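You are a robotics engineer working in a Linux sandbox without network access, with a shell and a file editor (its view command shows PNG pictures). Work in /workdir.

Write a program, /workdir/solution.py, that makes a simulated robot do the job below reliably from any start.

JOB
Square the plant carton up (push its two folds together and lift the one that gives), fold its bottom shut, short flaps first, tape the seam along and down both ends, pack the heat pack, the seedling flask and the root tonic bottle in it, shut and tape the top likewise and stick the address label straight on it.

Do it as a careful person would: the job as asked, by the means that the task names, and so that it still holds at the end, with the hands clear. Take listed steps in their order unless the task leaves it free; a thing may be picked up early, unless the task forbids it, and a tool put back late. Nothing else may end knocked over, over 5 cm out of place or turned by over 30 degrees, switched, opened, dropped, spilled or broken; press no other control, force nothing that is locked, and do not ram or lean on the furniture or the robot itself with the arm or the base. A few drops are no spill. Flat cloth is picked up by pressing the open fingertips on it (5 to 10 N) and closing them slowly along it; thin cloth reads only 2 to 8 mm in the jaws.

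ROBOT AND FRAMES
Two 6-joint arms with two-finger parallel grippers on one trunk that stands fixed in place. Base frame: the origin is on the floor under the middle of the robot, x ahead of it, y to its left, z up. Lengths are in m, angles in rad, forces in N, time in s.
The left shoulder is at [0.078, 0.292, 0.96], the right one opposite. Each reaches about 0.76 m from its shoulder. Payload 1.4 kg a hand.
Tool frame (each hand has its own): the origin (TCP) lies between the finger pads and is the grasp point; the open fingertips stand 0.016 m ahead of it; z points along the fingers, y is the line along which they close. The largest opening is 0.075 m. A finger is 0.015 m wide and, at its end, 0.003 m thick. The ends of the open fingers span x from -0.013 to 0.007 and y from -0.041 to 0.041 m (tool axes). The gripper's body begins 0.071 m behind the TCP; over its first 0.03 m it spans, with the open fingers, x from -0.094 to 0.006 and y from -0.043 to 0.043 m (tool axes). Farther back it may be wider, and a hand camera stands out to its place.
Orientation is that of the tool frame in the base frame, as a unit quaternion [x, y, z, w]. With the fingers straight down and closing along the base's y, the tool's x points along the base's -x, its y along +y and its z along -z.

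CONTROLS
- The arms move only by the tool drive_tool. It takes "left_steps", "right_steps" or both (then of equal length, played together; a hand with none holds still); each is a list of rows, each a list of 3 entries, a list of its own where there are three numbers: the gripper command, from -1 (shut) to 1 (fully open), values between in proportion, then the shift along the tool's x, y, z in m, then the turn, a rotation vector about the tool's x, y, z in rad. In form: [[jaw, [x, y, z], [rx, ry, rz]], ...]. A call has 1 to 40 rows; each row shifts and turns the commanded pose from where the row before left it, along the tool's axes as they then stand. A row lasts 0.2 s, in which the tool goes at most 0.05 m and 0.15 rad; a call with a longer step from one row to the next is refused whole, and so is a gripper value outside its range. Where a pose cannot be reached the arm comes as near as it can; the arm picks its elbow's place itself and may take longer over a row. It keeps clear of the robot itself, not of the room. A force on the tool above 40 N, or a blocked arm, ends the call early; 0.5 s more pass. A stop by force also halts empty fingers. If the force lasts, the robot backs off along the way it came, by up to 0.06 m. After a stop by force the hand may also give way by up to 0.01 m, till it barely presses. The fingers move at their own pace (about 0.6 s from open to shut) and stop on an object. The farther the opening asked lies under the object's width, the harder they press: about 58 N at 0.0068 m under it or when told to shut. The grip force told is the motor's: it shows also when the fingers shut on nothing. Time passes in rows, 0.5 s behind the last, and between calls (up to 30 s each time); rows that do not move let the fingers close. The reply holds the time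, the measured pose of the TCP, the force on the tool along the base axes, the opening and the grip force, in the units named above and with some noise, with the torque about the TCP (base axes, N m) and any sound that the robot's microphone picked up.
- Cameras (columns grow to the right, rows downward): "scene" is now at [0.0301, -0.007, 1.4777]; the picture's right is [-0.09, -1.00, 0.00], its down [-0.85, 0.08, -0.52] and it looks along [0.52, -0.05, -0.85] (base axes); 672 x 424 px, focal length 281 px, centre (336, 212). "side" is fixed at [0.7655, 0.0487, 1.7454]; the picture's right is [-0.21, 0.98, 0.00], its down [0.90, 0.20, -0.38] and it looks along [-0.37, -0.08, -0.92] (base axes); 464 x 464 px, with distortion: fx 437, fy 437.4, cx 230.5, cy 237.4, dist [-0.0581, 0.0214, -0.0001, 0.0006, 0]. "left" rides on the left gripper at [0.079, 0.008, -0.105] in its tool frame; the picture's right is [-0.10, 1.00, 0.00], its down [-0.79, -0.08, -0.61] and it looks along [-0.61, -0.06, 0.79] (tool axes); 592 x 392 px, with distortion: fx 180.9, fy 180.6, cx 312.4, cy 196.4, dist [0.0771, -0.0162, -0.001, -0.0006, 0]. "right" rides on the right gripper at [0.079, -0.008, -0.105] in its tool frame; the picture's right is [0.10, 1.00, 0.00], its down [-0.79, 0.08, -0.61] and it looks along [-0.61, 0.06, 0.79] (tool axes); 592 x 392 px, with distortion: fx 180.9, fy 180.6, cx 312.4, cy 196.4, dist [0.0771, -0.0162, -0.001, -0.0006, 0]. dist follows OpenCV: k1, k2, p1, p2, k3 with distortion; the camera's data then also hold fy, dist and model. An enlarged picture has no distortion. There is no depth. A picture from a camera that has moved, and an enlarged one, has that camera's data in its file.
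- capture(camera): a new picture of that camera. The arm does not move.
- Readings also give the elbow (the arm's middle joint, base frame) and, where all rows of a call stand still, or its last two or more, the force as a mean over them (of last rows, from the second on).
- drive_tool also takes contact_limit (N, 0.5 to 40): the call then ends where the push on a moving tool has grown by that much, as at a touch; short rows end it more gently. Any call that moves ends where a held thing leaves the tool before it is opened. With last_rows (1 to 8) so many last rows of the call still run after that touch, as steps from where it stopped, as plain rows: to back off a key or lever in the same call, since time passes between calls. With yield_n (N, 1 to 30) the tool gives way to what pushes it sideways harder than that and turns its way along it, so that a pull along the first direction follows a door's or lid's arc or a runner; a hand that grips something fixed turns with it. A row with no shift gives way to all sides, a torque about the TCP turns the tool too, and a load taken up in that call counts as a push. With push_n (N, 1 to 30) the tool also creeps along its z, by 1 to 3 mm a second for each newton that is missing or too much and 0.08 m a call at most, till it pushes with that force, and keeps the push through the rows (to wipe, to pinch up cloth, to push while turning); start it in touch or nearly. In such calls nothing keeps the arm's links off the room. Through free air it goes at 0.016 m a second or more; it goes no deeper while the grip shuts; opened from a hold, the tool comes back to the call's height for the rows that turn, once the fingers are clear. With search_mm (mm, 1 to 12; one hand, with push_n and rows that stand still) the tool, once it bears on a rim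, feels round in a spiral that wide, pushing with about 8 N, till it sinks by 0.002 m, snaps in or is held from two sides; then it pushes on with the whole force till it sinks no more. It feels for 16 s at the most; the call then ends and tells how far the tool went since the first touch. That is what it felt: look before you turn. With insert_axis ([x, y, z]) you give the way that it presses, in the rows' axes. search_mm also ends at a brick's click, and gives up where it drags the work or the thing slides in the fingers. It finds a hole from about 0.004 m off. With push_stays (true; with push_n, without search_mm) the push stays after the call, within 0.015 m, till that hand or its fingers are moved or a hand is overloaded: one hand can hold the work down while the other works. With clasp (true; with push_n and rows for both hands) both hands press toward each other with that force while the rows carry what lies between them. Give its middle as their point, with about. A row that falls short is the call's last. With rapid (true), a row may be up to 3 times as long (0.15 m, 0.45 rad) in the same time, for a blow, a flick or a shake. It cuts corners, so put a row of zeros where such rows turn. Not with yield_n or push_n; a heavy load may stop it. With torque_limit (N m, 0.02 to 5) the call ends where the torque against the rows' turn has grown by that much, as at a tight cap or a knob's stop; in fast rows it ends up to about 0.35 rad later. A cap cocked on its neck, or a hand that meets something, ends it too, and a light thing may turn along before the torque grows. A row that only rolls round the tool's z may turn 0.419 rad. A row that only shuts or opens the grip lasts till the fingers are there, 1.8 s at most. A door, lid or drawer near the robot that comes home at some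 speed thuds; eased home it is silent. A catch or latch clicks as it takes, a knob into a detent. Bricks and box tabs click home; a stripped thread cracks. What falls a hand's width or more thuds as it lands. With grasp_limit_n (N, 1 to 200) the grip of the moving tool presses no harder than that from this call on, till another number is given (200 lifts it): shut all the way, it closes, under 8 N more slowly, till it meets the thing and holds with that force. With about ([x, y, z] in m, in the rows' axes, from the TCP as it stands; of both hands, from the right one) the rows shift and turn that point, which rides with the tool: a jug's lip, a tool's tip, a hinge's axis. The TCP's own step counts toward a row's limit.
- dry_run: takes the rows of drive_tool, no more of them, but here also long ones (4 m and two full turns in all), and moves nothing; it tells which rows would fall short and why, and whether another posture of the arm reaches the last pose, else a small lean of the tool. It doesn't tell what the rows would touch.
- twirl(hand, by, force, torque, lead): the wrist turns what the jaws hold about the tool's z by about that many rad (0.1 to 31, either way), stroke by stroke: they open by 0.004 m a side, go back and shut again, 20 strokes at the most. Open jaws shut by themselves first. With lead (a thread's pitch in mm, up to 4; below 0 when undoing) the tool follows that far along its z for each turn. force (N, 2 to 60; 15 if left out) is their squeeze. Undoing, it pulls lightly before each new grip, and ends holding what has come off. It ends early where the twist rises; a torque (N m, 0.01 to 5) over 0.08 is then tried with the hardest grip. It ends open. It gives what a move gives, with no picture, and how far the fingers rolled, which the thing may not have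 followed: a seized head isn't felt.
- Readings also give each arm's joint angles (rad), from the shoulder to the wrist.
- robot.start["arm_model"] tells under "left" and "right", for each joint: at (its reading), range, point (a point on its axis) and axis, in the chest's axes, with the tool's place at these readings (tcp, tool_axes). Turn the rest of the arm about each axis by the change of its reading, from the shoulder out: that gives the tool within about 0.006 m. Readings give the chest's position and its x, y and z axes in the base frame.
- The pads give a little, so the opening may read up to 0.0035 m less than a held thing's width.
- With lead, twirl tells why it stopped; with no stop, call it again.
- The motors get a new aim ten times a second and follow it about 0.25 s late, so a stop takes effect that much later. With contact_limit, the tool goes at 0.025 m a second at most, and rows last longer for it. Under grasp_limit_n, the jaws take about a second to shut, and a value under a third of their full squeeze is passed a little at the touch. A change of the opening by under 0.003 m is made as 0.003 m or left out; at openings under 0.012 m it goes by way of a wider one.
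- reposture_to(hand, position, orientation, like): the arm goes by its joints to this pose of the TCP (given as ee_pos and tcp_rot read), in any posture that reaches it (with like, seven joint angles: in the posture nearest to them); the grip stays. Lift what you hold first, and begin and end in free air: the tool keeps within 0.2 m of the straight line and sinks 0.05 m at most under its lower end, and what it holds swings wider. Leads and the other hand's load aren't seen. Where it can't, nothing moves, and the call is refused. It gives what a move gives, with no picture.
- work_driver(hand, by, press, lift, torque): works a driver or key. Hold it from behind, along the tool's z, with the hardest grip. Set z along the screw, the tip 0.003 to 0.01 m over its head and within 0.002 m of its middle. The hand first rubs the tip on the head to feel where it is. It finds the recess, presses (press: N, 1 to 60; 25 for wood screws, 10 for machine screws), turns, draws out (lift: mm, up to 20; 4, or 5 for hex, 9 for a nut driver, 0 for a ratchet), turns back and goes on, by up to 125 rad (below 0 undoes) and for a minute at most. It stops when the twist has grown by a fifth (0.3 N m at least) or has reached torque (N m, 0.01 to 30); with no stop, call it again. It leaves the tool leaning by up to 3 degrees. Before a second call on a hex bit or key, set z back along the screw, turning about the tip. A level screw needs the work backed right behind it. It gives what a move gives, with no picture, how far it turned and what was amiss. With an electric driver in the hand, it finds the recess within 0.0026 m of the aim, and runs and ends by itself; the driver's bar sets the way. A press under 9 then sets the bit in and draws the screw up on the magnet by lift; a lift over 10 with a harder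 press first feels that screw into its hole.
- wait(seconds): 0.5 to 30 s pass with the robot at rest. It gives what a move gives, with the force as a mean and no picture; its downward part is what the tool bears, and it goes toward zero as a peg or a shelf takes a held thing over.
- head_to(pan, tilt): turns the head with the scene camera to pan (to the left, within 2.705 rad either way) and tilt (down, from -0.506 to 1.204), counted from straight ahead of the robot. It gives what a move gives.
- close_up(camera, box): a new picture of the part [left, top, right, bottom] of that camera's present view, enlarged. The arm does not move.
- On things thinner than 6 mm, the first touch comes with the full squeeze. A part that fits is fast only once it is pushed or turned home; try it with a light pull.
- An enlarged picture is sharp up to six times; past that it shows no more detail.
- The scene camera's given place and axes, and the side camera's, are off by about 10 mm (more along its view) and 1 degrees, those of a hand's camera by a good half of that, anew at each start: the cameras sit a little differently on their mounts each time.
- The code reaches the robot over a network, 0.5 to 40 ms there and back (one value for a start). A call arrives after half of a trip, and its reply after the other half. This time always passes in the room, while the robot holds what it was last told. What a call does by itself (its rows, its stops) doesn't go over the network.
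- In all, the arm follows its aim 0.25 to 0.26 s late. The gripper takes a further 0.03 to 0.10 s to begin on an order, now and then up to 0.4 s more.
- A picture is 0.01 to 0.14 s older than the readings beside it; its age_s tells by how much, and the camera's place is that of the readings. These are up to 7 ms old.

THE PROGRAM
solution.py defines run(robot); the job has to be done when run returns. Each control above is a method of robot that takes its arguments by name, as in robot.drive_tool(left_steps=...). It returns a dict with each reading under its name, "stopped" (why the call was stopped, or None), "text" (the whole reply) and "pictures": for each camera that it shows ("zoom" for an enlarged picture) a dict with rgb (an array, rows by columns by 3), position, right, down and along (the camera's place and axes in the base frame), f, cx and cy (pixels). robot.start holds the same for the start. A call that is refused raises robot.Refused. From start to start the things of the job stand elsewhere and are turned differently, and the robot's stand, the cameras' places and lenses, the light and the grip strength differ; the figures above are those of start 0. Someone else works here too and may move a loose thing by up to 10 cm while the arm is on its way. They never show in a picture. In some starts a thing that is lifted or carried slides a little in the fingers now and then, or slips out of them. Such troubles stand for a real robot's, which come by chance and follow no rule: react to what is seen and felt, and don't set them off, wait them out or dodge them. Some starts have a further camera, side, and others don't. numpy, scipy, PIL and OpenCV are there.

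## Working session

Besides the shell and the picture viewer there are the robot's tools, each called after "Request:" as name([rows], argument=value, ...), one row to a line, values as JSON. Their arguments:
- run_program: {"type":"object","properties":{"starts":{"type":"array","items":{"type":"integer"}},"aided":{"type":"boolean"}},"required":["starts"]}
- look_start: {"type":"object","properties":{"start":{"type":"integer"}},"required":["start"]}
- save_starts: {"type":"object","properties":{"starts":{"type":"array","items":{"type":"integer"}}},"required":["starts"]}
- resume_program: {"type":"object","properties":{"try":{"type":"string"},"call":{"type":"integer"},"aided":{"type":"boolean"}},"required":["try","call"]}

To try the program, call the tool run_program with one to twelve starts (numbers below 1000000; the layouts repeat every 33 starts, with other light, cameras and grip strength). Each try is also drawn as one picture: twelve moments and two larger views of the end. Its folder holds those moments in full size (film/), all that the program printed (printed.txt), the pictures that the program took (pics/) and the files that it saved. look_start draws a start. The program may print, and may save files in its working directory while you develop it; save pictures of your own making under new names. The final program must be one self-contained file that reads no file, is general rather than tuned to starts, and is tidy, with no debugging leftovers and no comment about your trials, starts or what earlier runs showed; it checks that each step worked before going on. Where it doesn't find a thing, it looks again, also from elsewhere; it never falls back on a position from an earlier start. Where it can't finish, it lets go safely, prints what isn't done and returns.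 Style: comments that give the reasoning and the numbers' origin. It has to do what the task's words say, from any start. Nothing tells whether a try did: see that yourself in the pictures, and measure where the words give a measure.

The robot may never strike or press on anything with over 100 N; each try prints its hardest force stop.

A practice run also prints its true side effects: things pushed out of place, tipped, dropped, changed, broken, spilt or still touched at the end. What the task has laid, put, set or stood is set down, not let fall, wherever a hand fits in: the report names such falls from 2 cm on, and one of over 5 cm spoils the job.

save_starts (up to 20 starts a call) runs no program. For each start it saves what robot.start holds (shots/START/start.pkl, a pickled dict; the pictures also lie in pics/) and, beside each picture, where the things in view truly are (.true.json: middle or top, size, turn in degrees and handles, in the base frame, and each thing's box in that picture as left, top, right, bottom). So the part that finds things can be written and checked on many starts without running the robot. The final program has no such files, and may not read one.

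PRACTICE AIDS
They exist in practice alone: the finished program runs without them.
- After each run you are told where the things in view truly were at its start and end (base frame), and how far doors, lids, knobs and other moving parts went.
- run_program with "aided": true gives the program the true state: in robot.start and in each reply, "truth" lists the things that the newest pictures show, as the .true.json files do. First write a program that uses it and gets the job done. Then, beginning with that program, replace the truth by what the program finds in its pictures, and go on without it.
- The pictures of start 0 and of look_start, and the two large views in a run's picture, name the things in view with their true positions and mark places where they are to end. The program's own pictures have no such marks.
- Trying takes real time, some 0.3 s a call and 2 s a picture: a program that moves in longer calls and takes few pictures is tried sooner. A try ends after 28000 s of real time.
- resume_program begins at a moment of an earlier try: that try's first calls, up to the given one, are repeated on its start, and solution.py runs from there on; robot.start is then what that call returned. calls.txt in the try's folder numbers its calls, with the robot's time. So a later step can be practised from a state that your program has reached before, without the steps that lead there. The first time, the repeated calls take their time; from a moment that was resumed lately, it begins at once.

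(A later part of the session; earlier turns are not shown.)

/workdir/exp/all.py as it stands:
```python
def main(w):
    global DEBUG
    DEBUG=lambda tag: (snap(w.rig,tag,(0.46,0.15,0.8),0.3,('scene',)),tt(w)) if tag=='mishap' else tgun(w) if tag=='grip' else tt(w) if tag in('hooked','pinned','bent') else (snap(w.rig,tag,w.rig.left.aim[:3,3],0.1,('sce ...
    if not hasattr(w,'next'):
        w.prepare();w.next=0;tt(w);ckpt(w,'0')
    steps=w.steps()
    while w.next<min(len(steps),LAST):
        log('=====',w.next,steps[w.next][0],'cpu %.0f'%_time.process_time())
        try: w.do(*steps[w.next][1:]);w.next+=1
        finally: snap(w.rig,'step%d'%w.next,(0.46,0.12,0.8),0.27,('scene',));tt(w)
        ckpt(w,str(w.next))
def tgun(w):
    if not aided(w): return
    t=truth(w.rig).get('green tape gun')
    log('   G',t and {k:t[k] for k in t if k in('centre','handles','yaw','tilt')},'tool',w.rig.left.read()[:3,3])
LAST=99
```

Request:
run_program(starts=[275,276,277,278,279,280,281,282,283,284,285])

```text
start 275: the program ran to its end; ended at 1154 s after 742 calls; force stops 0; side effects: mo flask on the floor; picture: runs/153_start275/film.png
truly, at the start (base frame, m): heat pack middle [0.628, 0.355, 0.751], turned -3.0 degrees; plant carton inside top [0.476, 0.17, 0.818], turned -90.0 degrees; seedling flask middle [0.397, 0.357, 0.779], turned -26.0 degrees; root tonic bottle middle [0.544, 0.311, 0.781], turned -164.0 degrees; address label middle [0.563, -0.21, 0.815], turned -90.0 degrees; plant carton left bottom flap middle [0.436, 0.205, 0.748], turned to 0.0 degrees (shut 90.0, open 0.0); plant carton back bottom flap middle [0.432, 0.02, 0.751], turned to 0.0 degrees (shut 90.0, open 0.0); plant carton front bottom flap middle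 [0.432, 0.17, 0.742], turned to 0.0 degrees (shut 90.0, open 0.0); plant carton left wall middle [0.526, 0.205, 0.748], turned to 2.0 degrees (shut 90.0, open 0.0); plant carton back wall middle [0.526, 0.02, 0.751], turned to 178.0 degrees (shut 90.0, open 0.0); plant carton left top flap middle [0.616, 0.205, 0.748], turned to 0.0 degrees (shut 90.0, open 0.0); plant carton front top flap middle [0.62, 0.17, 0.742], turned to 0.0 degrees (shut 90.0, open 0.0); plant carton back top flap middle [0.62, 0.02, 0.751], turned to 0.0 degrees (shut 90.0, open 0.0); green tape gun middle [0.557, 0.479, 0.769], turned 2.0 degrees; label feeder middle [0.589, -0.21, 0.777], turned -90.0 degrees
truly, at the end (base frame, m): plant carton middle [0.515, 0.071, 0.797], turned -36.0 degrees; heat pack middle [0.504, -0.038, 0.758], turned -36.0 degrees; plant carton inside top [0.47, 0.009, 0.748], turned -36.0 degrees; seedling flask middle [0.123, 0.301, 0.026], turned -79.0 degrees; root tonic bottle middle [0.446, 0.494, 0.781], turned -143.0 degrees; address label middle [0.563, -0.21, 0.815], turned -90.0 degrees; parts block middle [0.458, -0.72, 0.748], turned -90.0 degrees; level float middle [0.458, -0.763, 0.789], turned -90.0 degrees; level tube middle [0.458, -0.812, 0.78], turned -90.0 degrees; green tape gun middle [0.553, 0.48, 0.769], turned 2.0 degrees; pot deck middle [0.568, -0.495, 0.754], turned -2.0 degrees
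truly, parts that move: plant carton left bottom flap turns from 90 (shut) to 0 (open) degrees: 0 at the start, 0 to 152.5 on the way, 90 at the end; plant carton back bottom flap turns from 90 (shut) to 0 (open) degrees: 0 at the start, -21.8 to 90.4 on the way, 90.3 at the end; plant carton front bottom flap turns from 90 (shut) to 0 (open) degrees: 0 at the start, -1.5 to 90.4 on the way, 90.3 at the end; plant carton left wall turns from 90 (shut) to 0 (open) degrees: 2 at the start, 2 to 135 on the way, 91.8 at the end; plant carton back wall turns from 90 (shut) to 0 (open) degrees: 178 at the start, 45 to 178 on the way, 88.2 at the end; plant carton left top flap turns from 90 (shut) to 0 (open) degrees: 0 at the start, -0.2 to 1.3 on the way, -0.2 at the end; plant carton front top flap turns from 90 (shut) to 0 (open) degrees: 0 at the start, -1.9 to 1.8 on the way, 1.2 at the end; plant carton back top flap turns from 90 (shut) to 0 (open) degrees: 0 at the start, -0.8 to 3.5 on the way, -0.8 at the end
Stopped, as the flask is not to be seen. Not done: pack the flask; pack the bottle; fold the top's short flaps in; crease the top's far flap; crease the top's near flap; shut and tape the top; put the tape gun back; stick the label on; press it down.

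start 276: the program ran to its end; ended at 757 s after 487 calls; force stops 0; side effects: none; picture: runs/153_start276/film.png
truly, at the start (base frame, m): plant carton middle [0.47, 0.02, 0.742], turned -82.0 degrees; heat pack middle [0.687, 0.204, 0.751], turned 0.0 degrees; plant carton inside top [0.421, 0.013, 0.818], turned -82.0 degrees; seedling flask middle [0.551, 0.207, 0.779], turned 179.0 degrees; root tonic bottle middle [0.665, 0.104, 0.781], turned -103.0 degrees; address label middle [0.44, -0.321, 0.815], turned -109.0 degrees; plant carton back bottom flap middle [0.398, -0.142, 0.751], turned to 0.0 degrees (shut 90.0, open 0.0); plant carton front bottom flap middle [0.377, 0.007, 0.742], turned to 0.0 degrees (shut 90.0, open 0.0); plant carton left bottom flap middle [0.376, 0.042, 0.748], turned to 0.0 degrees (shut 90.0, open 0.0); plant carton back wall middle [0.491, -0.129, 0.751], turned to 178.0 degrees (shut 90.0, open 0.0); plant carton left wall middle [0.466, 0.054, 0.748], turned to 2.0 degrees (shut 90.0, open 0.0); label feeder middle [0.464, -0.33, 0.777], turned -109.0 degrees; plant carton back top flap middle [0.584, -0.116, 0.751], turned to 0.0 degrees (shut 90.0, open 0.0); plant carton front top flap middle [0.563, 0.032, 0.742], turned to 0.0 degrees (shut 90.0, open 0.0); plant carton left top flap middle [0.555, 0.067, 0.748], turned to 0.0 degrees (shut 90.0, open 0.0); green tape gun middle [0.573, 0.32, 0.769], turned 0.0 degrees
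truly, at the end (base frame, m): plant carton middle [0.292, 0.17, 0.865], turned -85.0 degrees; heat pack middle [0.548, 0.24, 0.751], turned 6.0 degrees; plant carton inside top [0.367, 0.176, 0.918], turned -85.0 degrees; seedling flask middle [0.389, 0.342, 0.779], turned -164.0 degrees; root tonic bottle middle [0.448, 0.342, 0.781], turned -76.0 degrees; address label middle [0.44, -0.321, 0.815], turned -109.0 degrees; plant carton left wall middle [0.36, 0.285, 0.868], turned to 87.4 degrees (shut 90.0, open 0.0); plant carton left bottom flap middle [0.359, 0.246, 0.921], turned to 89.0 degrees (shut 90.0, open 0.0); plant carton left top flap middle [0.364, 0.285, 0.778], turned to -0.3 degrees (shut 90.0, open 0.0); label feeder middle [0.464, -0.33, 0.777], turned -109.0 degrees; plant carton front bottom flap middle [0.288, 0.17, 0.959], turned to -0.1 degrees (shut 90.0, open 0.0); plant carton back bottom flap middle [0.444, 0.177, 0.966], turned to -2.7 degrees (shut 90.0, open 0.0); pot deck middle [0.568, -0.645, 0.754], turned -2.0 degrees; plant carton back wall middle [0.446, 0.176, 0.872], turned to 92.6 degrees (shut 90.0, open 0.0); plant carton front top flap middle [0.297, 0.17, 0.772], turned to 0.5 degrees (shut 90.0, open 0.0)
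truly, parts that move: plant carton back bottom flap turns from 90 (shut) to 0 (open) degrees: 0 at the start, -19.5 to 0.5 on the way, -2.7 at the end; plant carton front bottom flap turns from 90 (shut) to 0 (open) degrees: 0 at the start, -0.2 to 0 on the way, -0.1 at the end; plant carton left bottom flap turns from 90 (shut) to 0 (open) degrees: 0 at the start, 0 to 152.3 on the way, 89 at the end; plant carton back wall turns from 90 (shut) to 0 (open) degrees: 178 at the start, 45 to 178 on the way, 92.6 at the end; plant carton left wall turns from 90 (shut) to 0 (open) degrees: 2 at the start, 2 to 135 on the way, 87.4 at the end; plant carton back top flap turns from 90 (shut) to 0 (open) degrees: 0 at the start, -0.8 to 1.3 on the way, -0.7 at the end; plant carton front top flap turns from 90 (shut) to 0 (open) degrees: 0 at the start, -1.6 to 1.8 on the way, 0.5 at the end; plant carton left top flap turns from 90 (shut) to 0 (open) degrees: 0 at the start, -0.3 to 0.6 on the way, -0.3 at the end
Stopped, as stopped in row 5 (right hand): the held thing left the tool; the commanded pose is now the measured one. Not done: crease the bottom's far flap; crease the bottom's near flap; shut and tape the bottom; tip it on end; stand it upright; pack the heat pack; pack the flask; pack the bottle; fold the top's short flaps in; crease the top's far flap; crease the top's near flap; shut and tape the top; put the tape gun back; stick the label on; press it down.

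start 277: the program ran to its end; ended at 1387 s after 837 calls; force stops 0; side effects: none; picture: runs/153_start277/film.png
truly, at the start (base frame, m): plant carton middle [0.489, 0.051, 0.742], turned -90.0 degrees; heat pack middle [0.659, 0.208, 0.751], turned -18.0 degrees; plant carton inside top [0.439, 0.051, 0.818], turned -90.0 degrees; seedling flask middle [0.41, 0.212, 0.779], turned -101.0 degrees; root tonic bottle middle [0.545, 0.219, 0.781], turned -82.0 degrees; address label middle [0.452, -0.314, 0.815], turned -116.0 degrees; plant carton back bottom flap middle [0.395, -0.099, 0.751], turned to 0.0 degrees (shut 90.0, open 0.0); plant carton left bottom flap middle [0.399, 0.086, 0.748], turned to 0.0 degrees (shut 90.0, open 0.0); plant carton back wall middle [0.489, -0.099, 0.751], turned to 178.0 degrees (shut 90.0, open 0.0); plant carton front bottom flap middle [0.395, 0.051, 0.742], turned to 0.0 degrees (shut 90.0, open 0.0); plant carton left wall middle [0.489, 0.086, 0.748], turned to 2.0 degrees (shut 90.0, open 0.0); label feeder middle [0.476, -0.326, 0.777], turned -116.0 degrees; plant carton back top flap middle [0.582, -0.099, 0.751], turned to 0.0 degrees (shut 90.0, open 0.0); plant carton left top flap middle [0.579, 0.086, 0.748], turned to 0.0 degrees (shut 90.0, open 0.0); green tape gun middle [0.606, 0.329, 0.769], turned 2.0 degrees; plant carton front top flap middle [0.583, 0.051, 0.742], turned to 0.0 degrees (shut 90.0, open 0.0)
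truly, at the end (base frame, m): plant carton middle [0.511, -0.017, 0.797], turned -150.0 degrees; heat pack middle [0.407, 0.032, 0.758], turned -146.0 degrees; plant carton inside top [0.472, 0.049, 0.748], turned -150.0 degrees; seedling flask middle [0.493, 0.017, 0.783], turned -24.0 degrees; root tonic bottle middle [0.463, 0.09, 0.784], turned -126.0 degrees; address label middle [0.452, 0.084, 0.855], turned -60.0 degrees; label feeder middle [0.476, -0.326, 0.777], turned -116.0 degrees; pot deck middle [0.568, -0.645, 0.754], turned -2.0 degrees
truly, parts that move: plant carton back bottom flap turns from 90 (shut) to 0 (open) degrees: 0 at the start, -19.9 to 90.4 on the way, 90 at the end; plant carton left bottom flap turns from 90 (shut) to 0 (open) degrees: 0 at the start, 0 to 157.3 on the way, 89.8 at the end; plant carton back wall turns from 90 (shut) to 0 (open) degrees: 178 at the start, 45 to 178 on the way, 90.7 at the end; plant carton front bottom flap turns from 90 (shut) to 0 (open) degrees: 0 at the start, -0.1 to 90.5 on the way, 90 at the end; plant carton left wall turns from 90 (shut) to 0 (open) degrees: 2 at the start, 2 to 135 on the way, 89.3 at the end; plant carton back top flap turns from 90 (shut) to 0 (open) degrees: 0 at the start, -1.1 to 90.5 on the way, 90.4 at the end; plant carton left top flap turns from 90 (shut) to 0 (open) degrees: 0 at the start, 0 to 153.2 on the way, 91.5 at the end; plant carton front top flap turns from 90 (shut) to 0 (open) degrees: 0 at the start, -1.2 to 90.4 on the way, 90.3 at the end

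start 278: the program ran to its end; ended at 1350 s after 782 calls; force stops 0; side effects: none; picture: runs/153_start278/film.png
truly, at the start (base frame, m): plant carton middle [0.468, 0.205, 0.742], turned -88.0 degrees; heat pack middle [0.667, 0.394, 0.751], turned -163.0 degrees; plant carton inside top [0.419, 0.204, 0.818], turned -88.0 degrees; seedling flask middle [0.381, 0.397, 0.779], turned 99.0 degrees; root tonic bottle middle [0.457, 0.39, 0.781], turned 67.0 degrees; address label middle [0.653, -0.191, 0.815], turned -94.0 degrees; plant carton back bottom flap middle [0.379, 0.053, 0.751], turned to 0.0 degrees (shut 90.0, open 0.0); plant carton left bottom flap middle [0.377, 0.238, 0.748], turned to 0.0 degrees (shut 90.0, open 0.0); plant carton back wall middle [0.473, 0.056, 0.751], turned to 178.0 degrees (shut 90.0, open 0.0); plant carton front bottom flap middle [0.375, 0.203, 0.742], turned to 0.0 degrees (shut 90.0, open 0.0); plant carton left wall middle [0.467, 0.24, 0.748], turned to 2.0 degrees (shut 90.0, open 0.0); green tape gun middle [0.552, 0.526, 0.769], turned 1.0 degrees; plant carton back top flap middle [0.567, 0.058, 0.751], turned to 0.0 degrees (shut 90.0, open 0.0); plant carton left top flap middle [0.557, 0.243, 0.748], turned to 0.0 degrees (shut 90.0, open 0.0); plant carton front top flap middle [0.562, 0.208, 0.742], turned to 0.0 degrees (shut 90.0, open 0.0)
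truly, at the end (base frame, m): heat pack middle [0.387, 0.035, 0.758], turned 30.0 degrees; plant carton inside top [0.453, 0.045, 0.748], turned -150.0 degrees; address label middle [0.439, 0.077, 0.855], turned -60.0 degrees; level float middle [0.458, -0.713, 0.789], turned -90.0 degrees; parts block middle [0.458, -0.67, 0.748], turned -90.0 degrees; level tube middle [0.458, -0.762, 0.78], turned -90.0 degrees; green tape gun middle [0.545, 0.524, 0.769], turned 2.0 degrees; pot deck middle [0.568, -0.445, 0.754], turned -2.0 degrees
truly, parts that move: plant carton back bottom flap turns from 90 (shut) to 0 (open) degrees: 0 at the start, -20.2 to 90.4 on the way, 90 at the end; plant carton left bottom flap turns from 90 (shut) to 0 (open) degrees: 0 at the start, 0 to 154.7 on the way, 89.7 at the end; plant carton back wall turns from 90 (shut) to 0 (open) degrees: 178 at the start, 45 to 178 on the way, 89.1 at the end; plant carton front bottom flap turns from 90 (shut) to 0 (open) degrees: 0 at the start, -1.4 to 90.4 on the way, 90 at the end; plant carton left wall turns from 90 (shut) to 0 (open) degrees: 2 at the start, 2 to 135 on the way, 90.9 at the end; plant carton back top flap turns from 90 (shut) to 0 (open) degrees: 0 at the start, -1.2 to 90.5 on the way, 90.5 at the end; plant carton left top flap turns from 90 (shut) to 0 (open) degrees: 0 at the start, -0.4 to 156.3 on the way, 93.9 at the end; plant carton front top flap turns from 90 (shut) to 0 (open) degrees: 0 at the start, -1.9 to 90.5 on the way, 90.4 at the end

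start 279: the program ran to its end; ended at 1411 s after 836 calls; force stops 0; side effects: none; picture: runs/153_start279/film.png
truly, at the start (base frame, m): heat pack middle [0.628, 0.305, 0.751], turned -3.0 degrees; plant carton inside top [0.476, 0.12, 0.818], turned -90.0 degrees; seedling flask middle [0.382, 0.297, 0.779], turned 171.0 degrees; root tonic bottle middle [0.531, 0.261, 0.781], turned -18.0 degrees; address label middle [0.563, -0.26, 0.815], turned -90.0 degrees; plant carton back bottom flap middle [0.432, -0.03, 0.751], turned to 0.0 degrees (shut 90.0, open 0.0); plant carton right bottom flap middle [0.436, -0.065, 0.744], turned to -0.0 degrees (shut 90.0, open 0.0); plant carton front bottom flap middle [0.432, 0.12, 0.742], turned to 0.0 degrees (shut 90.0, open 0.0); plant carton left bottom flap middle [0.436, 0.155, 0.748], turned to 0.0 degrees (shut 90.0, open 0.0); plant carton back wall middle [0.526, -0.03, 0.751], turned to 178.0 degrees (shut 90.0, open 0.0); plant carton left wall middle [0.526, 0.155, 0.748], turned to 2.0 degrees (shut 90.0, open 0.0); plant carton back top flap middle [0.62, -0.03, 0.751], turned to 0.0 degrees (shut 90.0, open 0.0); green tape gun middle [0.557, 0.429, 0.769], turned 2.0 degrees; label feeder middle [0.589, -0.26, 0.777], turned -90.0 degrees
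truly, at the end (base frame, m): heat pack middle [0.403, 0.03, 0.758], turned -153.0 degrees; plant carton inside top [0.46, 0.04, 0.748], turned -151.0 degrees; seedling flask middle [0.484, 0.009, 0.783], turned -123.0 degrees; root tonic bottle middle [0.453, 0.088, 0.784], turned -68.0 degrees; address label middle [0.449, 0.074, 0.855], turned -61.0 degrees; parts block middle [0.458, -0.77, 0.748], turned -90.0 degrees; level float middle [0.458, -0.813, 0.789], turned -90.0 degrees; pot deck middle [0.568, -0.545, 0.754], turned -2.0 degrees; green tape gun middle [0.55, 0.429, 0.769], turned 2.0 degrees; level tube middle [0.458, -0.862, 0.78], turned -90.0 degrees
truly, parts that move: plant carton back bottom flap turns from 90 (shut) to 0 (open) degrees: 0 at the start, -20.1 to 90.4 on the way, 90 at the end; plant carton right bottom flap turns from 90 (shut) to 0 (open) degrees: -0 at the start, -0.1 to 154.3 on the way, 89.7 at the end; plant carton front bottom flap turns from 90 (shut) to 0 (open) degrees: 0 at the start, -1.4 to 90.4 on the way, 90 at the end; plant carton left bottom flap turns from 90 (shut) to 0 (open) degrees: 0 at the start, 0 to 154.3 on the way, 89.7 at the end; plant carton back wall turns from 90 (shut) to 0 (open) degrees: 178 at the start, 45 to 178 on the way, 88.8 at the end; plant carton left wall turns from 90 (shut) to 0 (open) degrees: 2 at the start, 2 to 135 on the way, 91.2 at the end; plant carton back top flap turns from 90 (shut) to 0 (open) degrees: 0 at the start, -0.5 to 90.5 on the way, 90.4 at the end; plant carton left top flap turns from 90 (shut) to 0 (open) degrees: 0 at the start, -1 to 157.4 on the way, 92.5 at the end

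start 280: the program ran to its end; ended at 1579 s after 916 calls; force stops 0; side effects: none; picture: runs/153_start280/film.png
truly, at the start (base frame, m): heat pack middle [0.571, 0.357, 0.751], turned -161.0 degrees; plant carton inside top [0.358, 0.151, 0.818], turned -95.0 degrees; seedling flask middle [0.329, 0.319, 0.779], turned -82.0 degrees; root tonic bottle middle [0.602, 0.172, 0.781], turned -155.0 degrees; address label middle [0.463, -0.21, 0.815], turned -90.0 degrees; plant carton back bottom flap middle [0.301, 0.006, 0.751], turned to 0.0 degrees (shut 90.0, open 0.0); plant carton left bottom flap middle [0.321, 0.19, 0.748], turned to 0.0 degrees (shut 90.0, open 0.0); plant carton back wall middle [0.395, -0.002, 0.751], turned to 178.0 degrees (shut 90.0, open 0.0); plant carton front bottom flap middle [0.314, 0.155, 0.742], turned to 0.0 degrees (shut 90.0, open 0.0); plant carton left wall middle [0.41, 0.182, 0.748], turned to 2.0 degrees (shut 90.0, open 0.0); plant carton back top flap middle [0.488, -0.01, 0.751], turned to 0.0 degrees (shut 90.0, open 0.0); plant carton left top flap middle [0.5, 0.174, 0.748], turned to 0.0 degrees (shut 90.0, open 0.0); plant carton front top flap middle [0.501, 0.139, 0.742], turned to 0.0 degrees (shut 90.0, open 0.0); label feeder middle [0.489, -0.21, 0.777], turned -90.0 degrees; green tape gun middle [0.457, 0.479, 0.769], turned 2.0 degrees
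truly, at the end (base frame, m): heat pack middle [0.384, 0.036, 0.758], turned 35.0 degrees; plant carton inside top [0.444, 0.051, 0.748], turned -148.0 degrees; seedling flask middle [0.47, 0.018, 0.783], turned 87.0 degrees; root tonic bottle middle [0.437, 0.088, 0.784], turned -166.0 degrees; address label middle [0.424, 0.085, 0.855], turned -58.0 degrees; parts block middle [0.358, -0.72, 0.748], turned -90.0 degrees; level float middle [0.358, -0.763, 0.789], turned -90.0 degrees; green tape gun middle [0.448, 0.476, 0.769], turned 3.0 degrees; pot deck middle [0.468, -0.495, 0.754], turned -2.0 degrees; watering trough middle [0.538, -0.74, 0.771], turned -90.0 degrees
truly, parts that move: plant carton back bottom flap turns from 90 (shut) to 0 (open) degrees: 0 at the start, -24.7 to 90.5 on the way, 90 at the end; plant carton left bottom flap turns from 90 (shut) to 0 (open) degrees: 0 at the start, 0 to 155.1 on the way, 89.8 at the end; plant carton back wall turns from 90 (shut) to 0 (open) degrees: 178 at the start, 45 to 178 on the way, 90 at the end; plant carton front bottom flap turns from 90 (shut) to 0 (open) degrees: 0 at the start, -0.7 to 90.5 on the way, 90 at the end; plant carton left wall turns from 90 (shut) to 0 (open) degrees: 2 at the start, 2 to 135 on the way, 90 at the end; plant carton back top flap turns from 90 (shut) to 0 (open) degrees: 0 at the start, -0.6 to 90.6 on the way, 90.6 at the end; plant carton left top flap turns from 90 (shut) to 0 (open) degrees: 0 at the start, -0.8 to 156.7 on the way, 94.2 at the end; plant carton front top flap turns from 90 (shut) to 0 (open) degrees: 0 at the start, -0.8 to 90.6 on the way, 90.5 at the end

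start 281: the program ran to its end; ended at 277 s after 245 calls; force stops 0; side effects: none; picture: runs/153_start281/film.png
truly, at the start (base frame, m): plant carton middle [0.467, 0.049, 0.742], turned -86.0 degrees; heat pack middle [0.593, 0.217, 0.751], turned 60.0 degrees; plant carton inside top [0.418, 0.046, 0.818], turned -86.0 degrees; seedling flask middle [0.442, 0.234, 0.779], turned 173.0 degrees; root tonic bottle middle [0.711, 0.214, 0.781], turned 143.0 degrees; address label middle [0.585, -0.263, 0.815], turned -128.0 degrees; plant carton back bottom flap middle [0.383, -0.106, 0.751], turned to 0.0 degrees (shut 90.0, open 0.0); plant carton left bottom flap middle [0.375, 0.079, 0.748], turned to 0.0 degrees (shut 90.0, open 0.0); plant carton front bottom flap middle [0.374, 0.044, 0.742], turned to 0.0 degrees (shut 90.0, open 0.0); plant carton left wall middle [0.465, 0.085, 0.748], turned to 2.0 degrees (shut 90.0, open 0.0); plant carton back wall middle [0.477, -0.1, 0.751], turned to 178.0 degrees (shut 90.0, open 0.0); green tape gun middle [0.517, 0.37, 0.769], turned 1.0 degrees; plant carton left top flap middle [0.555, 0.09, 0.748], turned to 0.0 degrees (shut 90.0, open 0.0); plant carton back top flap middle [0.57, -0.094, 0.751], turned to 0.0 degrees (shut 90.0, open 0.0); plant carton front top flap middle [0.561, 0.055, 0.742], turned to 0.0 degrees (shut 90.0, open 0.0)
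truly, at the end (base frame, m): plant carton middle [0.495, 0.07, 0.742], turned -87.0 degrees; heat pack middle [0.564, 0.389, 0.751], turned 12.0 degrees; plant carton inside top [0.445, 0.068, 0.819], turned -87.0 degrees; seedling flask middle [0.342, 0.39, 0.779], turned -173.0 degrees; root tonic bottle middle [0.678, 0.214, 0.759], turned -175.0 degrees; address label middle [0.585, -0.263, 0.815], turned -128.0 degrees; pot deck middle [0.518, -0.595, 0.754], turned -2.0 degrees; green tape gun middle [0.521, 0.371, 0.791], turned 1.0 degrees; parts block middle [0.408, -0.82, 0.748], turned -90.0 degrees; level float middle [0.408, -0.863, 0.789], turned -90.0 degrees
truly, parts that move: plant carton back bottom flap turns from 90 (shut) to 0 (open) degrees: 0 at the start, 0 to 0.5 on the way, 0.5 at the end; plant carton left bottom flap turns from 90 (shut) to 0 (open) degrees: 0 at the start, 0 to 0.4 on the way, 0.4 at the end; plant carton front bottom flap turns from 90 (shut) to 0 (open) degrees: 0 at the start, 0 to 0 on the way, 0 at the end; plant carton left wall turns from 90 (shut) to 0 (open) degrees: 2 at the start, 2 to 2 on the way, 2 at the end; plant carton back wall turns from 90 (shut) to 0 (open) degrees: 178 at the start, 178 to 178 on the way, 178 at the end; plant carton left top flap turns from 90 (shut) to 0 (open) degrees: 0 at the start, 0 to 0 on the way, 0 at the end; plant carton back top flap turns from 90 (shut) to 0 (open) degrees: 0 at the start, 0 to 0 on the way, 0 at the end; plant carton front top flap turns from 90 (shut) to 0 (open) degrees: 0 at the start, 0 to 0 on the way, 0 at the end
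Stopped, as an item cannot be reached. Not done: make room; square the carton up; stand it bottom up; fold the bottom's short flaps in; crease the bottom's far flap; crease the bottom's near flap; shut and tape the bottom; tip it on end; stand it upright; pack the heat pack; pack the flask; pack the bottle; fold the top's short flaps in; crease the top's far flap; crease the top's near flap; shut and tape the top; put the tape gun back; stick the label on; press it down.

start 282: the program ran to its end; ended at 981 s after 657 calls; force stops 0; side effects: none; picture: runs/153_start282/film.png
truly, at the start (base frame, m): heat pack middle [0.587, 0.308, 0.751], turned -7.0 degrees; plant carton inside top [0.426, 0.137, 0.818], turned -100.0 degrees; seedling flask middle [0.386, 0.306, 0.779], turned 151.0 degrees; root tonic bottle middle [0.68, 0.108, 0.781], turned -26.0 degrees; address label middle [0.424, -0.217, 0.815], turned -93.0 degrees; plant carton left bottom flap middle [0.392, 0.179, 0.748], turned to 0.0 degrees (shut 90.0, open 0.0); plant carton front bottom flap middle [0.382, 0.146, 0.742], turned to 0.0 degrees (shut 90.0, open 0.0); label feeder middle [0.45, -0.219, 0.777], turned -93.0 degrees; plant carton left wall middle [0.481, 0.163, 0.748], turned to 2.0 degrees (shut 90.0, open 0.0); plant carton back bottom flap middle [0.355, -0.002, 0.751], turned to 0.0 degrees (shut 90.0, open 0.0); pot deck middle [0.518, -0.545, 0.754], turned -2.0 degrees; green tape gun middle [0.499, 0.428, 0.769], turned -2.0 degrees; plant carton left top flap middle [0.569, 0.147, 0.748], turned to 0.0 degrees (shut 90.0, open 0.0); plant carton right bottom flap middle [0.352, -0.037, 0.744], turned to -0.0 degrees (shut 90.0, open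 0.0); plant carton front top flap middle [0.567, 0.111, 0.742], turned to 0.0 degrees (shut 90.0, open 0.0); plant carton back wall middle [0.447, -0.019, 0.751], turned to 178.0 degrees (shut 90.0, open 0.0)
truly, at the end (base frame, m): heat pack middle [0.553, 0.433, 0.751], turned 16.0 degrees; plant carton inside top [0.47, 0.2, 0.819], turned -92.0 degrees; seedling flask middle [0.353, 0.38, 0.779], turned 135.0 degrees; root tonic bottle middle [0.459, 0.352, 0.781], turned -56.0 degrees; address label middle [0.424, -0.217, 0.815], turned -93.0 degrees; green tape gun middle [0.507, 0.435, 0.791], turned -1.0 degrees; pot deck middle [0.518, -0.545, 0.754], turned -2.0 degrees; parts block middle [0.408, -0.77, 0.748], turned -90.0 degrees; level float middle [0.408, -0.813, 0.789], turned -90.0 degrees; level tube middle [0.408, -0.862, 0.78], turned -90.0 degrees; label feeder middle [0.45, -0.219, 0.777], turned -93.0 degrees; plant carton left bottom flap middle [0.43, 0.238, 0.757], turned to 0.3 degrees (shut 90.0, open 0.0)
truly, parts that move: plant carton left bottom flap turns from 90 (shut) to 0 (open) degrees: 0 at the start, -0.2 to 0.4 on the way, 0.3 at the end; plant carton front bottom flap turns from 90 (shut) to 0 (open) degrees: 0 at the start, -1 to 0.6 on the way, -0.5 at the end; plant carton left wall turns from 90 (shut) to 0 (open) degrees: 2 at the start, 2 to 92.5 on the way, 8.6 at the end; plant carton back bottom flap turns from 90 (shut) to 0 (open) degrees: 0 at the start, -20.2 to 0.6 on the way, -5.9 at the end; plant carton left top flap turns from 90 (shut) to 0 (open) degrees: 0 at the start, 0 to 0.1 on the way, 0 at the end; plant carton right bottom flap turns from 90 (shut) to 0 (open) degrees: -0 at the start,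 -1.3 to 0.5 on the way, -0.1 at the end; plant carton front top flap turns from 90 (shut) to 0 (open) degrees: 0 at the start, 0 to 0.4 on the way, 0.3 at the end; plant carton back wall turns from 90 (shut) to 0 (open) degrees: 178 at the start, 87.5 to 178 on the way, 171.4 at the end
Stopped, as the fingertips did not get into the carton. Not done: square the carton up; stand it bottom up; fold the bottom's short flaps in; crease the bottom's far flap; crease the bottom's near flap; shut and tape the bottom; tip it on end; stand it upright; pack the heat pack; pack the flask; pack the bottle; fold the top's short flaps in; crease the top's far flap; crease the top's near flap; shut and tape the top; put the tape gun back; stick the label on; press it down.

start 283: the program ran to its end; ended at 1404 s after 848 calls; force stops 0; side effects: none; picture: runs/153_start283/film.png
truly, at the start (base frame, m): plant carton middle [0.465, 0.071, 0.742], turned -64.0 degrees; heat pack middle [0.67, 0.244, 0.751], turned 172.0 degrees; plant carton inside top [0.42, 0.05, 0.818], turned -64.0 degrees; seedling flask middle [0.406, 0.246, 0.779], turned -122.0 degrees; root tonic bottle middle [0.659, 0.073, 0.781], turned 149.0 degrees; address label middle [0.57, -0.317, 0.815], turned -108.0 degrees; plant carton back bottom flap middle [0.445, -0.105, 0.751], turned to 0.0 degrees (shut 90.0, open 0.0); plant carton left bottom flap middle [0.369, 0.064, 0.748], turned to 0.0 degrees (shut 90.0, open 0.0); plant carton left wall middle [0.45, 0.103, 0.748], turned to 2.0 degrees (shut 90.0, open 0.0); plant carton front bottom flap middle [0.38, 0.031, 0.742], turned to 0.0 degrees (shut 90.0, open 0.0); plant carton left top flap middle [0.531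, 0.141, 0.748], turned to 0.0 degrees (shut 90.0, open 0.0); plant carton back wall middle [0.53, -0.064, 0.751], turned to 178.0 degrees (shut 90.0, open 0.0); green tape gun middle [0.486, 0.378, 0.769], turned -1.0 degrees; plant carton front top flap middle [0.55, 0.111, 0.742], turned to 0.0 degrees (shut 90.0, open 0.0); plant carton back top flap middle [0.614, -0.024, 0.751], turned to 0.0 degrees (shut 90.0, open 0.0); label feeder middle [0.595, -0.325, 0.777], turned -108.0 degrees
truly, at the end (base frame, m): heat pack middle [0.397, 0.034, 0.758], turned 30.0 degrees; plant carton inside top [0.461, 0.044, 0.748], turned -150.0 degrees; seedling flask middle [0.483, 0.02, 0.783], turned 23.0 degrees; root tonic bottle middle [0.451, 0.086, 0.784], turned 132.0 degrees; address label middle [0.447, 0.078, 0.855], turned -60.0 degrees; pot deck middle [0.518, -0.595, 0.754], turned -2.0 degrees; green tape gun middle [0.474, 0.373, 0.769], turned 0.0 degrees; parts block middle [0.408, -0.82, 0.748], turned -90.0 degrees; level float middle [0.408, -0.863, 0.789], turned -90.0 degrees
truly, parts that move: plant carton back bottom flap turns from 90 (shut) to 0 (open) degrees: 0 at the start, -20.4 to 90.4 on the way, 90 at the end; plant carton left bottom flap turns from 90 (shut) to 0 (open) degrees: 0 at the start, -1 to 156.3 on the way, 89.9 at the end; plant carton left wall turns from 90 (shut) to 0 (open) degrees: 2 at the start, 2 to 135 on the way, 91.9 at the end; plant carton front bottom flap turns from 90 (shut) to 0 (open) degrees: 0 at the start, -0.1 to 90.4 on the way, 90 at the end; plant carton left top flap turns from 90 (shut) to 0 (open) degrees: 0 at the start, -1.5 to 156 on the way, 91.5 at the end; plant carton back wall turns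 from 90 (shut) to 0 (open) degrees: 178 at the start, 45 to 178 on the way, 88.1 at the end; plant carton front top flap turns from 90 (shut) to 0 (open) degrees: 0 at the start, -2 to 90.4 on the way, 90.3 at the end; plant carton back top flap turns from 90 (shut) to 0 (open) degrees: 0 at the start, -1.4 to 90.4 on the way, 90.3 at the end

start 284: the program ran to its end; ended at 1411 s after 824 calls; force stops 0; side effects: none; picture: runs/153_start284/film.png
truly, at the start (base frame, m): plant carton middle [0.391, 0.063, 0.742], turned -90.0 degrees; heat pack middle [0.524, 0.239, 0.751], turned 78.0 degrees; plant carton inside top [0.342, 0.063, 0.818], turned -90.0 degrees; seedling flask middle [0.342, 0.248, 0.779], turned -91.0 degrees; root tonic bottle middle [0.406, 0.241, 0.781], turned -82.0 degrees; address label middle [0.468, -0.282, 0.815], turned -112.0 degrees; plant carton back bottom flap middle [0.297, -0.087, 0.751], turned to 0.0 degrees (shut 90.0, open 0.0); plant carton back wall middle [0.391, -0.087, 0.751], turned to 178.0 degrees (shut 90.0, open 0.0); plant carton left bottom flap middle [0.301, 0.098, 0.748], turned to 0.0 degrees (shut 90.0, open 0.0); plant carton front bottom flap middle [0.297, 0.063, 0.742], turned to 0.0 degrees (shut 90.0, open 0.0); plant carton left wall middle [0.391, 0.098, 0.748], turned to 2.0 degrees (shut 90.0, open 0.0); plant carton back top flap middle [0.485, -0.087, 0.751], turned to 0.0 degrees (shut 90.0, open 0.0); plant carton left top flap middle [0.481, 0.098, 0.748], turned to 0.0 degrees (shut 90.0, open 0.0); green tape gun middle [0.475, 0.378, 0.769], turned 1.0 degrees; plant carton front top flap middle [0.485, 0.063, 0.742], turned to 0.0 degrees (shut 90.0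, open 0.0); label feeder middle [0.492, -0.292, 0.777], turned -112.0 degrees
truly, at the end (base frame, m): heat pack middle [0.391, 0.028, 0.758], turned -150.0 degrees; plant carton inside top [0.452, 0.042, 0.748], turned -149.0 degrees; seedling flask middle [0.474, 0.018, 0.783], turned 49.0 degrees; root tonic bottle middle [0.447, 0.083, 0.784], turned -115.0 degrees; address label middle [0.438, 0.074, 0.855], turned -60.0 degrees; pot deck middle [0.468, -0.595, 0.754], turned -2.0 degrees; green tape gun middle [0.469, 0.378, 0.769], turned 2.0 degrees; parts block middle [0.358, -0.82, 0.748], turned -90.0 degrees; level float middle [0.358, -0.863, 0.789], turned -90.0 degrees; label feeder middle [0.492, -0.292, 0.777], turned -112.0 degrees; folded green t-shirt middle [0.605, 0.661, 0.769], turned -89.0 degrees; level tube middle [0.358, -0.912, 0.78], turned -90.0 degrees; folded green t-shirt middle [0.613, 0.652, 0.749], turned -91.0 degrees
truly, parts that move: plant carton back bottom flap turns from 90 (shut) to 0 (open) degrees: 0 at the start, -26.8 to 90.4 on the way, 90 at the end; plant carton back wall turns from 90 (shut) to 0 (open) degrees: 178 at the start, 45 to 178 on the way, 89 at the end; plant carton left bottom flap turns from 90 (shut) to 0 (open) degrees: 0 at the start, 0 to 148.7 on the way, 89.7 at the end; plant carton front bottom flap turns from 90 (shut) to 0 (open) degrees: 0 at the start, -1.4 to 90.4 on the way, 90 at the end; plant carton left wall turns from 90 (shut) to 0 (open) degrees: 2 at the start, 2 to 135 on the way, 91 at the end; plant carton back top flap turns from 90 (shut) to 0 (open) degrees: 0 at the start, -0.5 to 90.5 on the way, 90.5 at the end; plant carton left top flap turns from 90 (shut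) to 0 (open) degrees: 0 at the start, -0.9 to 155.9 on the way, 93.6 at the end; plant carton front top flap turns from 90 (shut) to 0 (open) degrees: 0 at the start, -0.5 to 90.6 on the way, 90.5 at the end

start 285: the program ran to its end; ended at 1566 s after 928 calls; force stops 0; side effects: none; picture: runs/153_start285/film.png
truly, at the start (base frame, m): heat pack middle [0.561, 0.28, 0.751], turned 15.0 degrees; plant carton inside top [0.377, 0.105, 0.818], turned -93.0 degrees; seedling flask middle [0.337, 0.271, 0.779], turned -28.0 degrees; root tonic bottle middle [0.646, 0.189, 0.781], turned 62.0 degrees; address label middle [0.425, -0.255, 0.815], turned -82.0 degrees; plant carton back bottom flap middle [0.326, -0.043, 0.751], turned to 0.0 degrees (shut 90.0, open 0.0); plant carton back wall middle [0.419, -0.047, 0.751], turned to 178.0 degrees (shut 90.0, open 0.0); plant carton left bottom flap middle [0.338, 0.142, 0.748], turned to 0.0 degrees (shut 90.0, open 0.0); plant carton front bottom flap middle [0.333, 0.107, 0.742], turned to 0.0 degrees (shut 90.0, open 0.0); plant carton left wall middle [0.428, 0.138, 0.748], turned to 2.0 degrees (shut 90.0, open 0.0); plant carton back top flap middle [0.513, -0.051, 0.751], turned to 0.0 degrees (shut 90.0, open 0.0); label feeder middle [0.451, -0.251, 0.777], turned -82.0 degrees; plant carton left top flap middle [0.518, 0.134, 0.748], turned to 0.0 degrees (shut 90.0, open 0.0); plant carton front top flap middle [0.52, 0.098, 0.742], turned to 0.0 degrees (shut 90.0, open 0.0); green tape gun middle [0.5, 0.416, 0.769], turned -5.0 degrees
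truly, at the end (base frame, m): heat pack middle [0.397, 0.032, 0.758], turned -146.0 degrees; plant carton inside top [0.462, 0.049, 0.748], turned -148.0 degrees; seedling flask middle [0.481, 0.024, 0.783], turned 128.0 degrees; root tonic bottle middle [0.451, 0.09, 0.784], turned 26.0 degrees; address label middle [0.446, 0.084, 0.855], turned -58.0 degrees; pot deck middle [0.468, -0.545, 0.754], turned -2.0 degrees; parts block middle [0.358, -0.77, 0.748], turned -90.0 degrees; level float middle [0.358, -0.813, 0.789], turned -90.0 degrees; green tape gun middle [0.492, 0.414, 0.769], turned -4.0 degrees; level tube middle [0.358, -0.862, 0.78], turned -90.0 degrees; label feeder middle [0.451, -0.251, 0.777], turned -82.0 degrees; watering trough middle [0.538, -0.79, 0.771], turned -90.0 degrees; folded green t-shirt middle [0.605, 0.711, 0.769], turned -89.0 degrees
truly, parts that move: plant carton back bottom flap turns from 90 (shut) to 0 (open) degrees: 0 at the start, -22.1 to 90.4 on the way, 90 at the end; plant carton back wall turns from 90 (shut) to 0 (open) degrees: 178 at the start, 45 to 178 on the way, 90.2 at the end; plant carton left bottom flap turns from 90 (shut) to 0 (open) degrees: 0 at the start, 0 to 154.8 on the way, 89.7 at the end; plant carton front bottom flap turns from 90 (shut) to 0 (open) degrees: 0 at the start, -0.7 to 90.4 on the way, 90 at the end; plant carton left wall turns from 90 (shut) to 0 (open) degrees: 2 at the start, 2 to 135 on the way, 89.8 at the end; plant carton back top flap turns from 90 (shut) to 0 (open) degrees: 0 at the start, -1.3 to 90.4 on the way, 90.4 at the end; plant carton left top flap turns from 90 (shut) to 0 (open) degrees: 0 at the start, -0.1 to 155.5 on the way, 91.9 at the end; plant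 carton front top flap turns from 90 (shut) to 0 (open) degrees: 0 at the start, -1.3 to 90.4 on the way, 90.4 at the end
```

```bash
cd /workdir && ./mk exp/all.py
```

```text
(no output)
```

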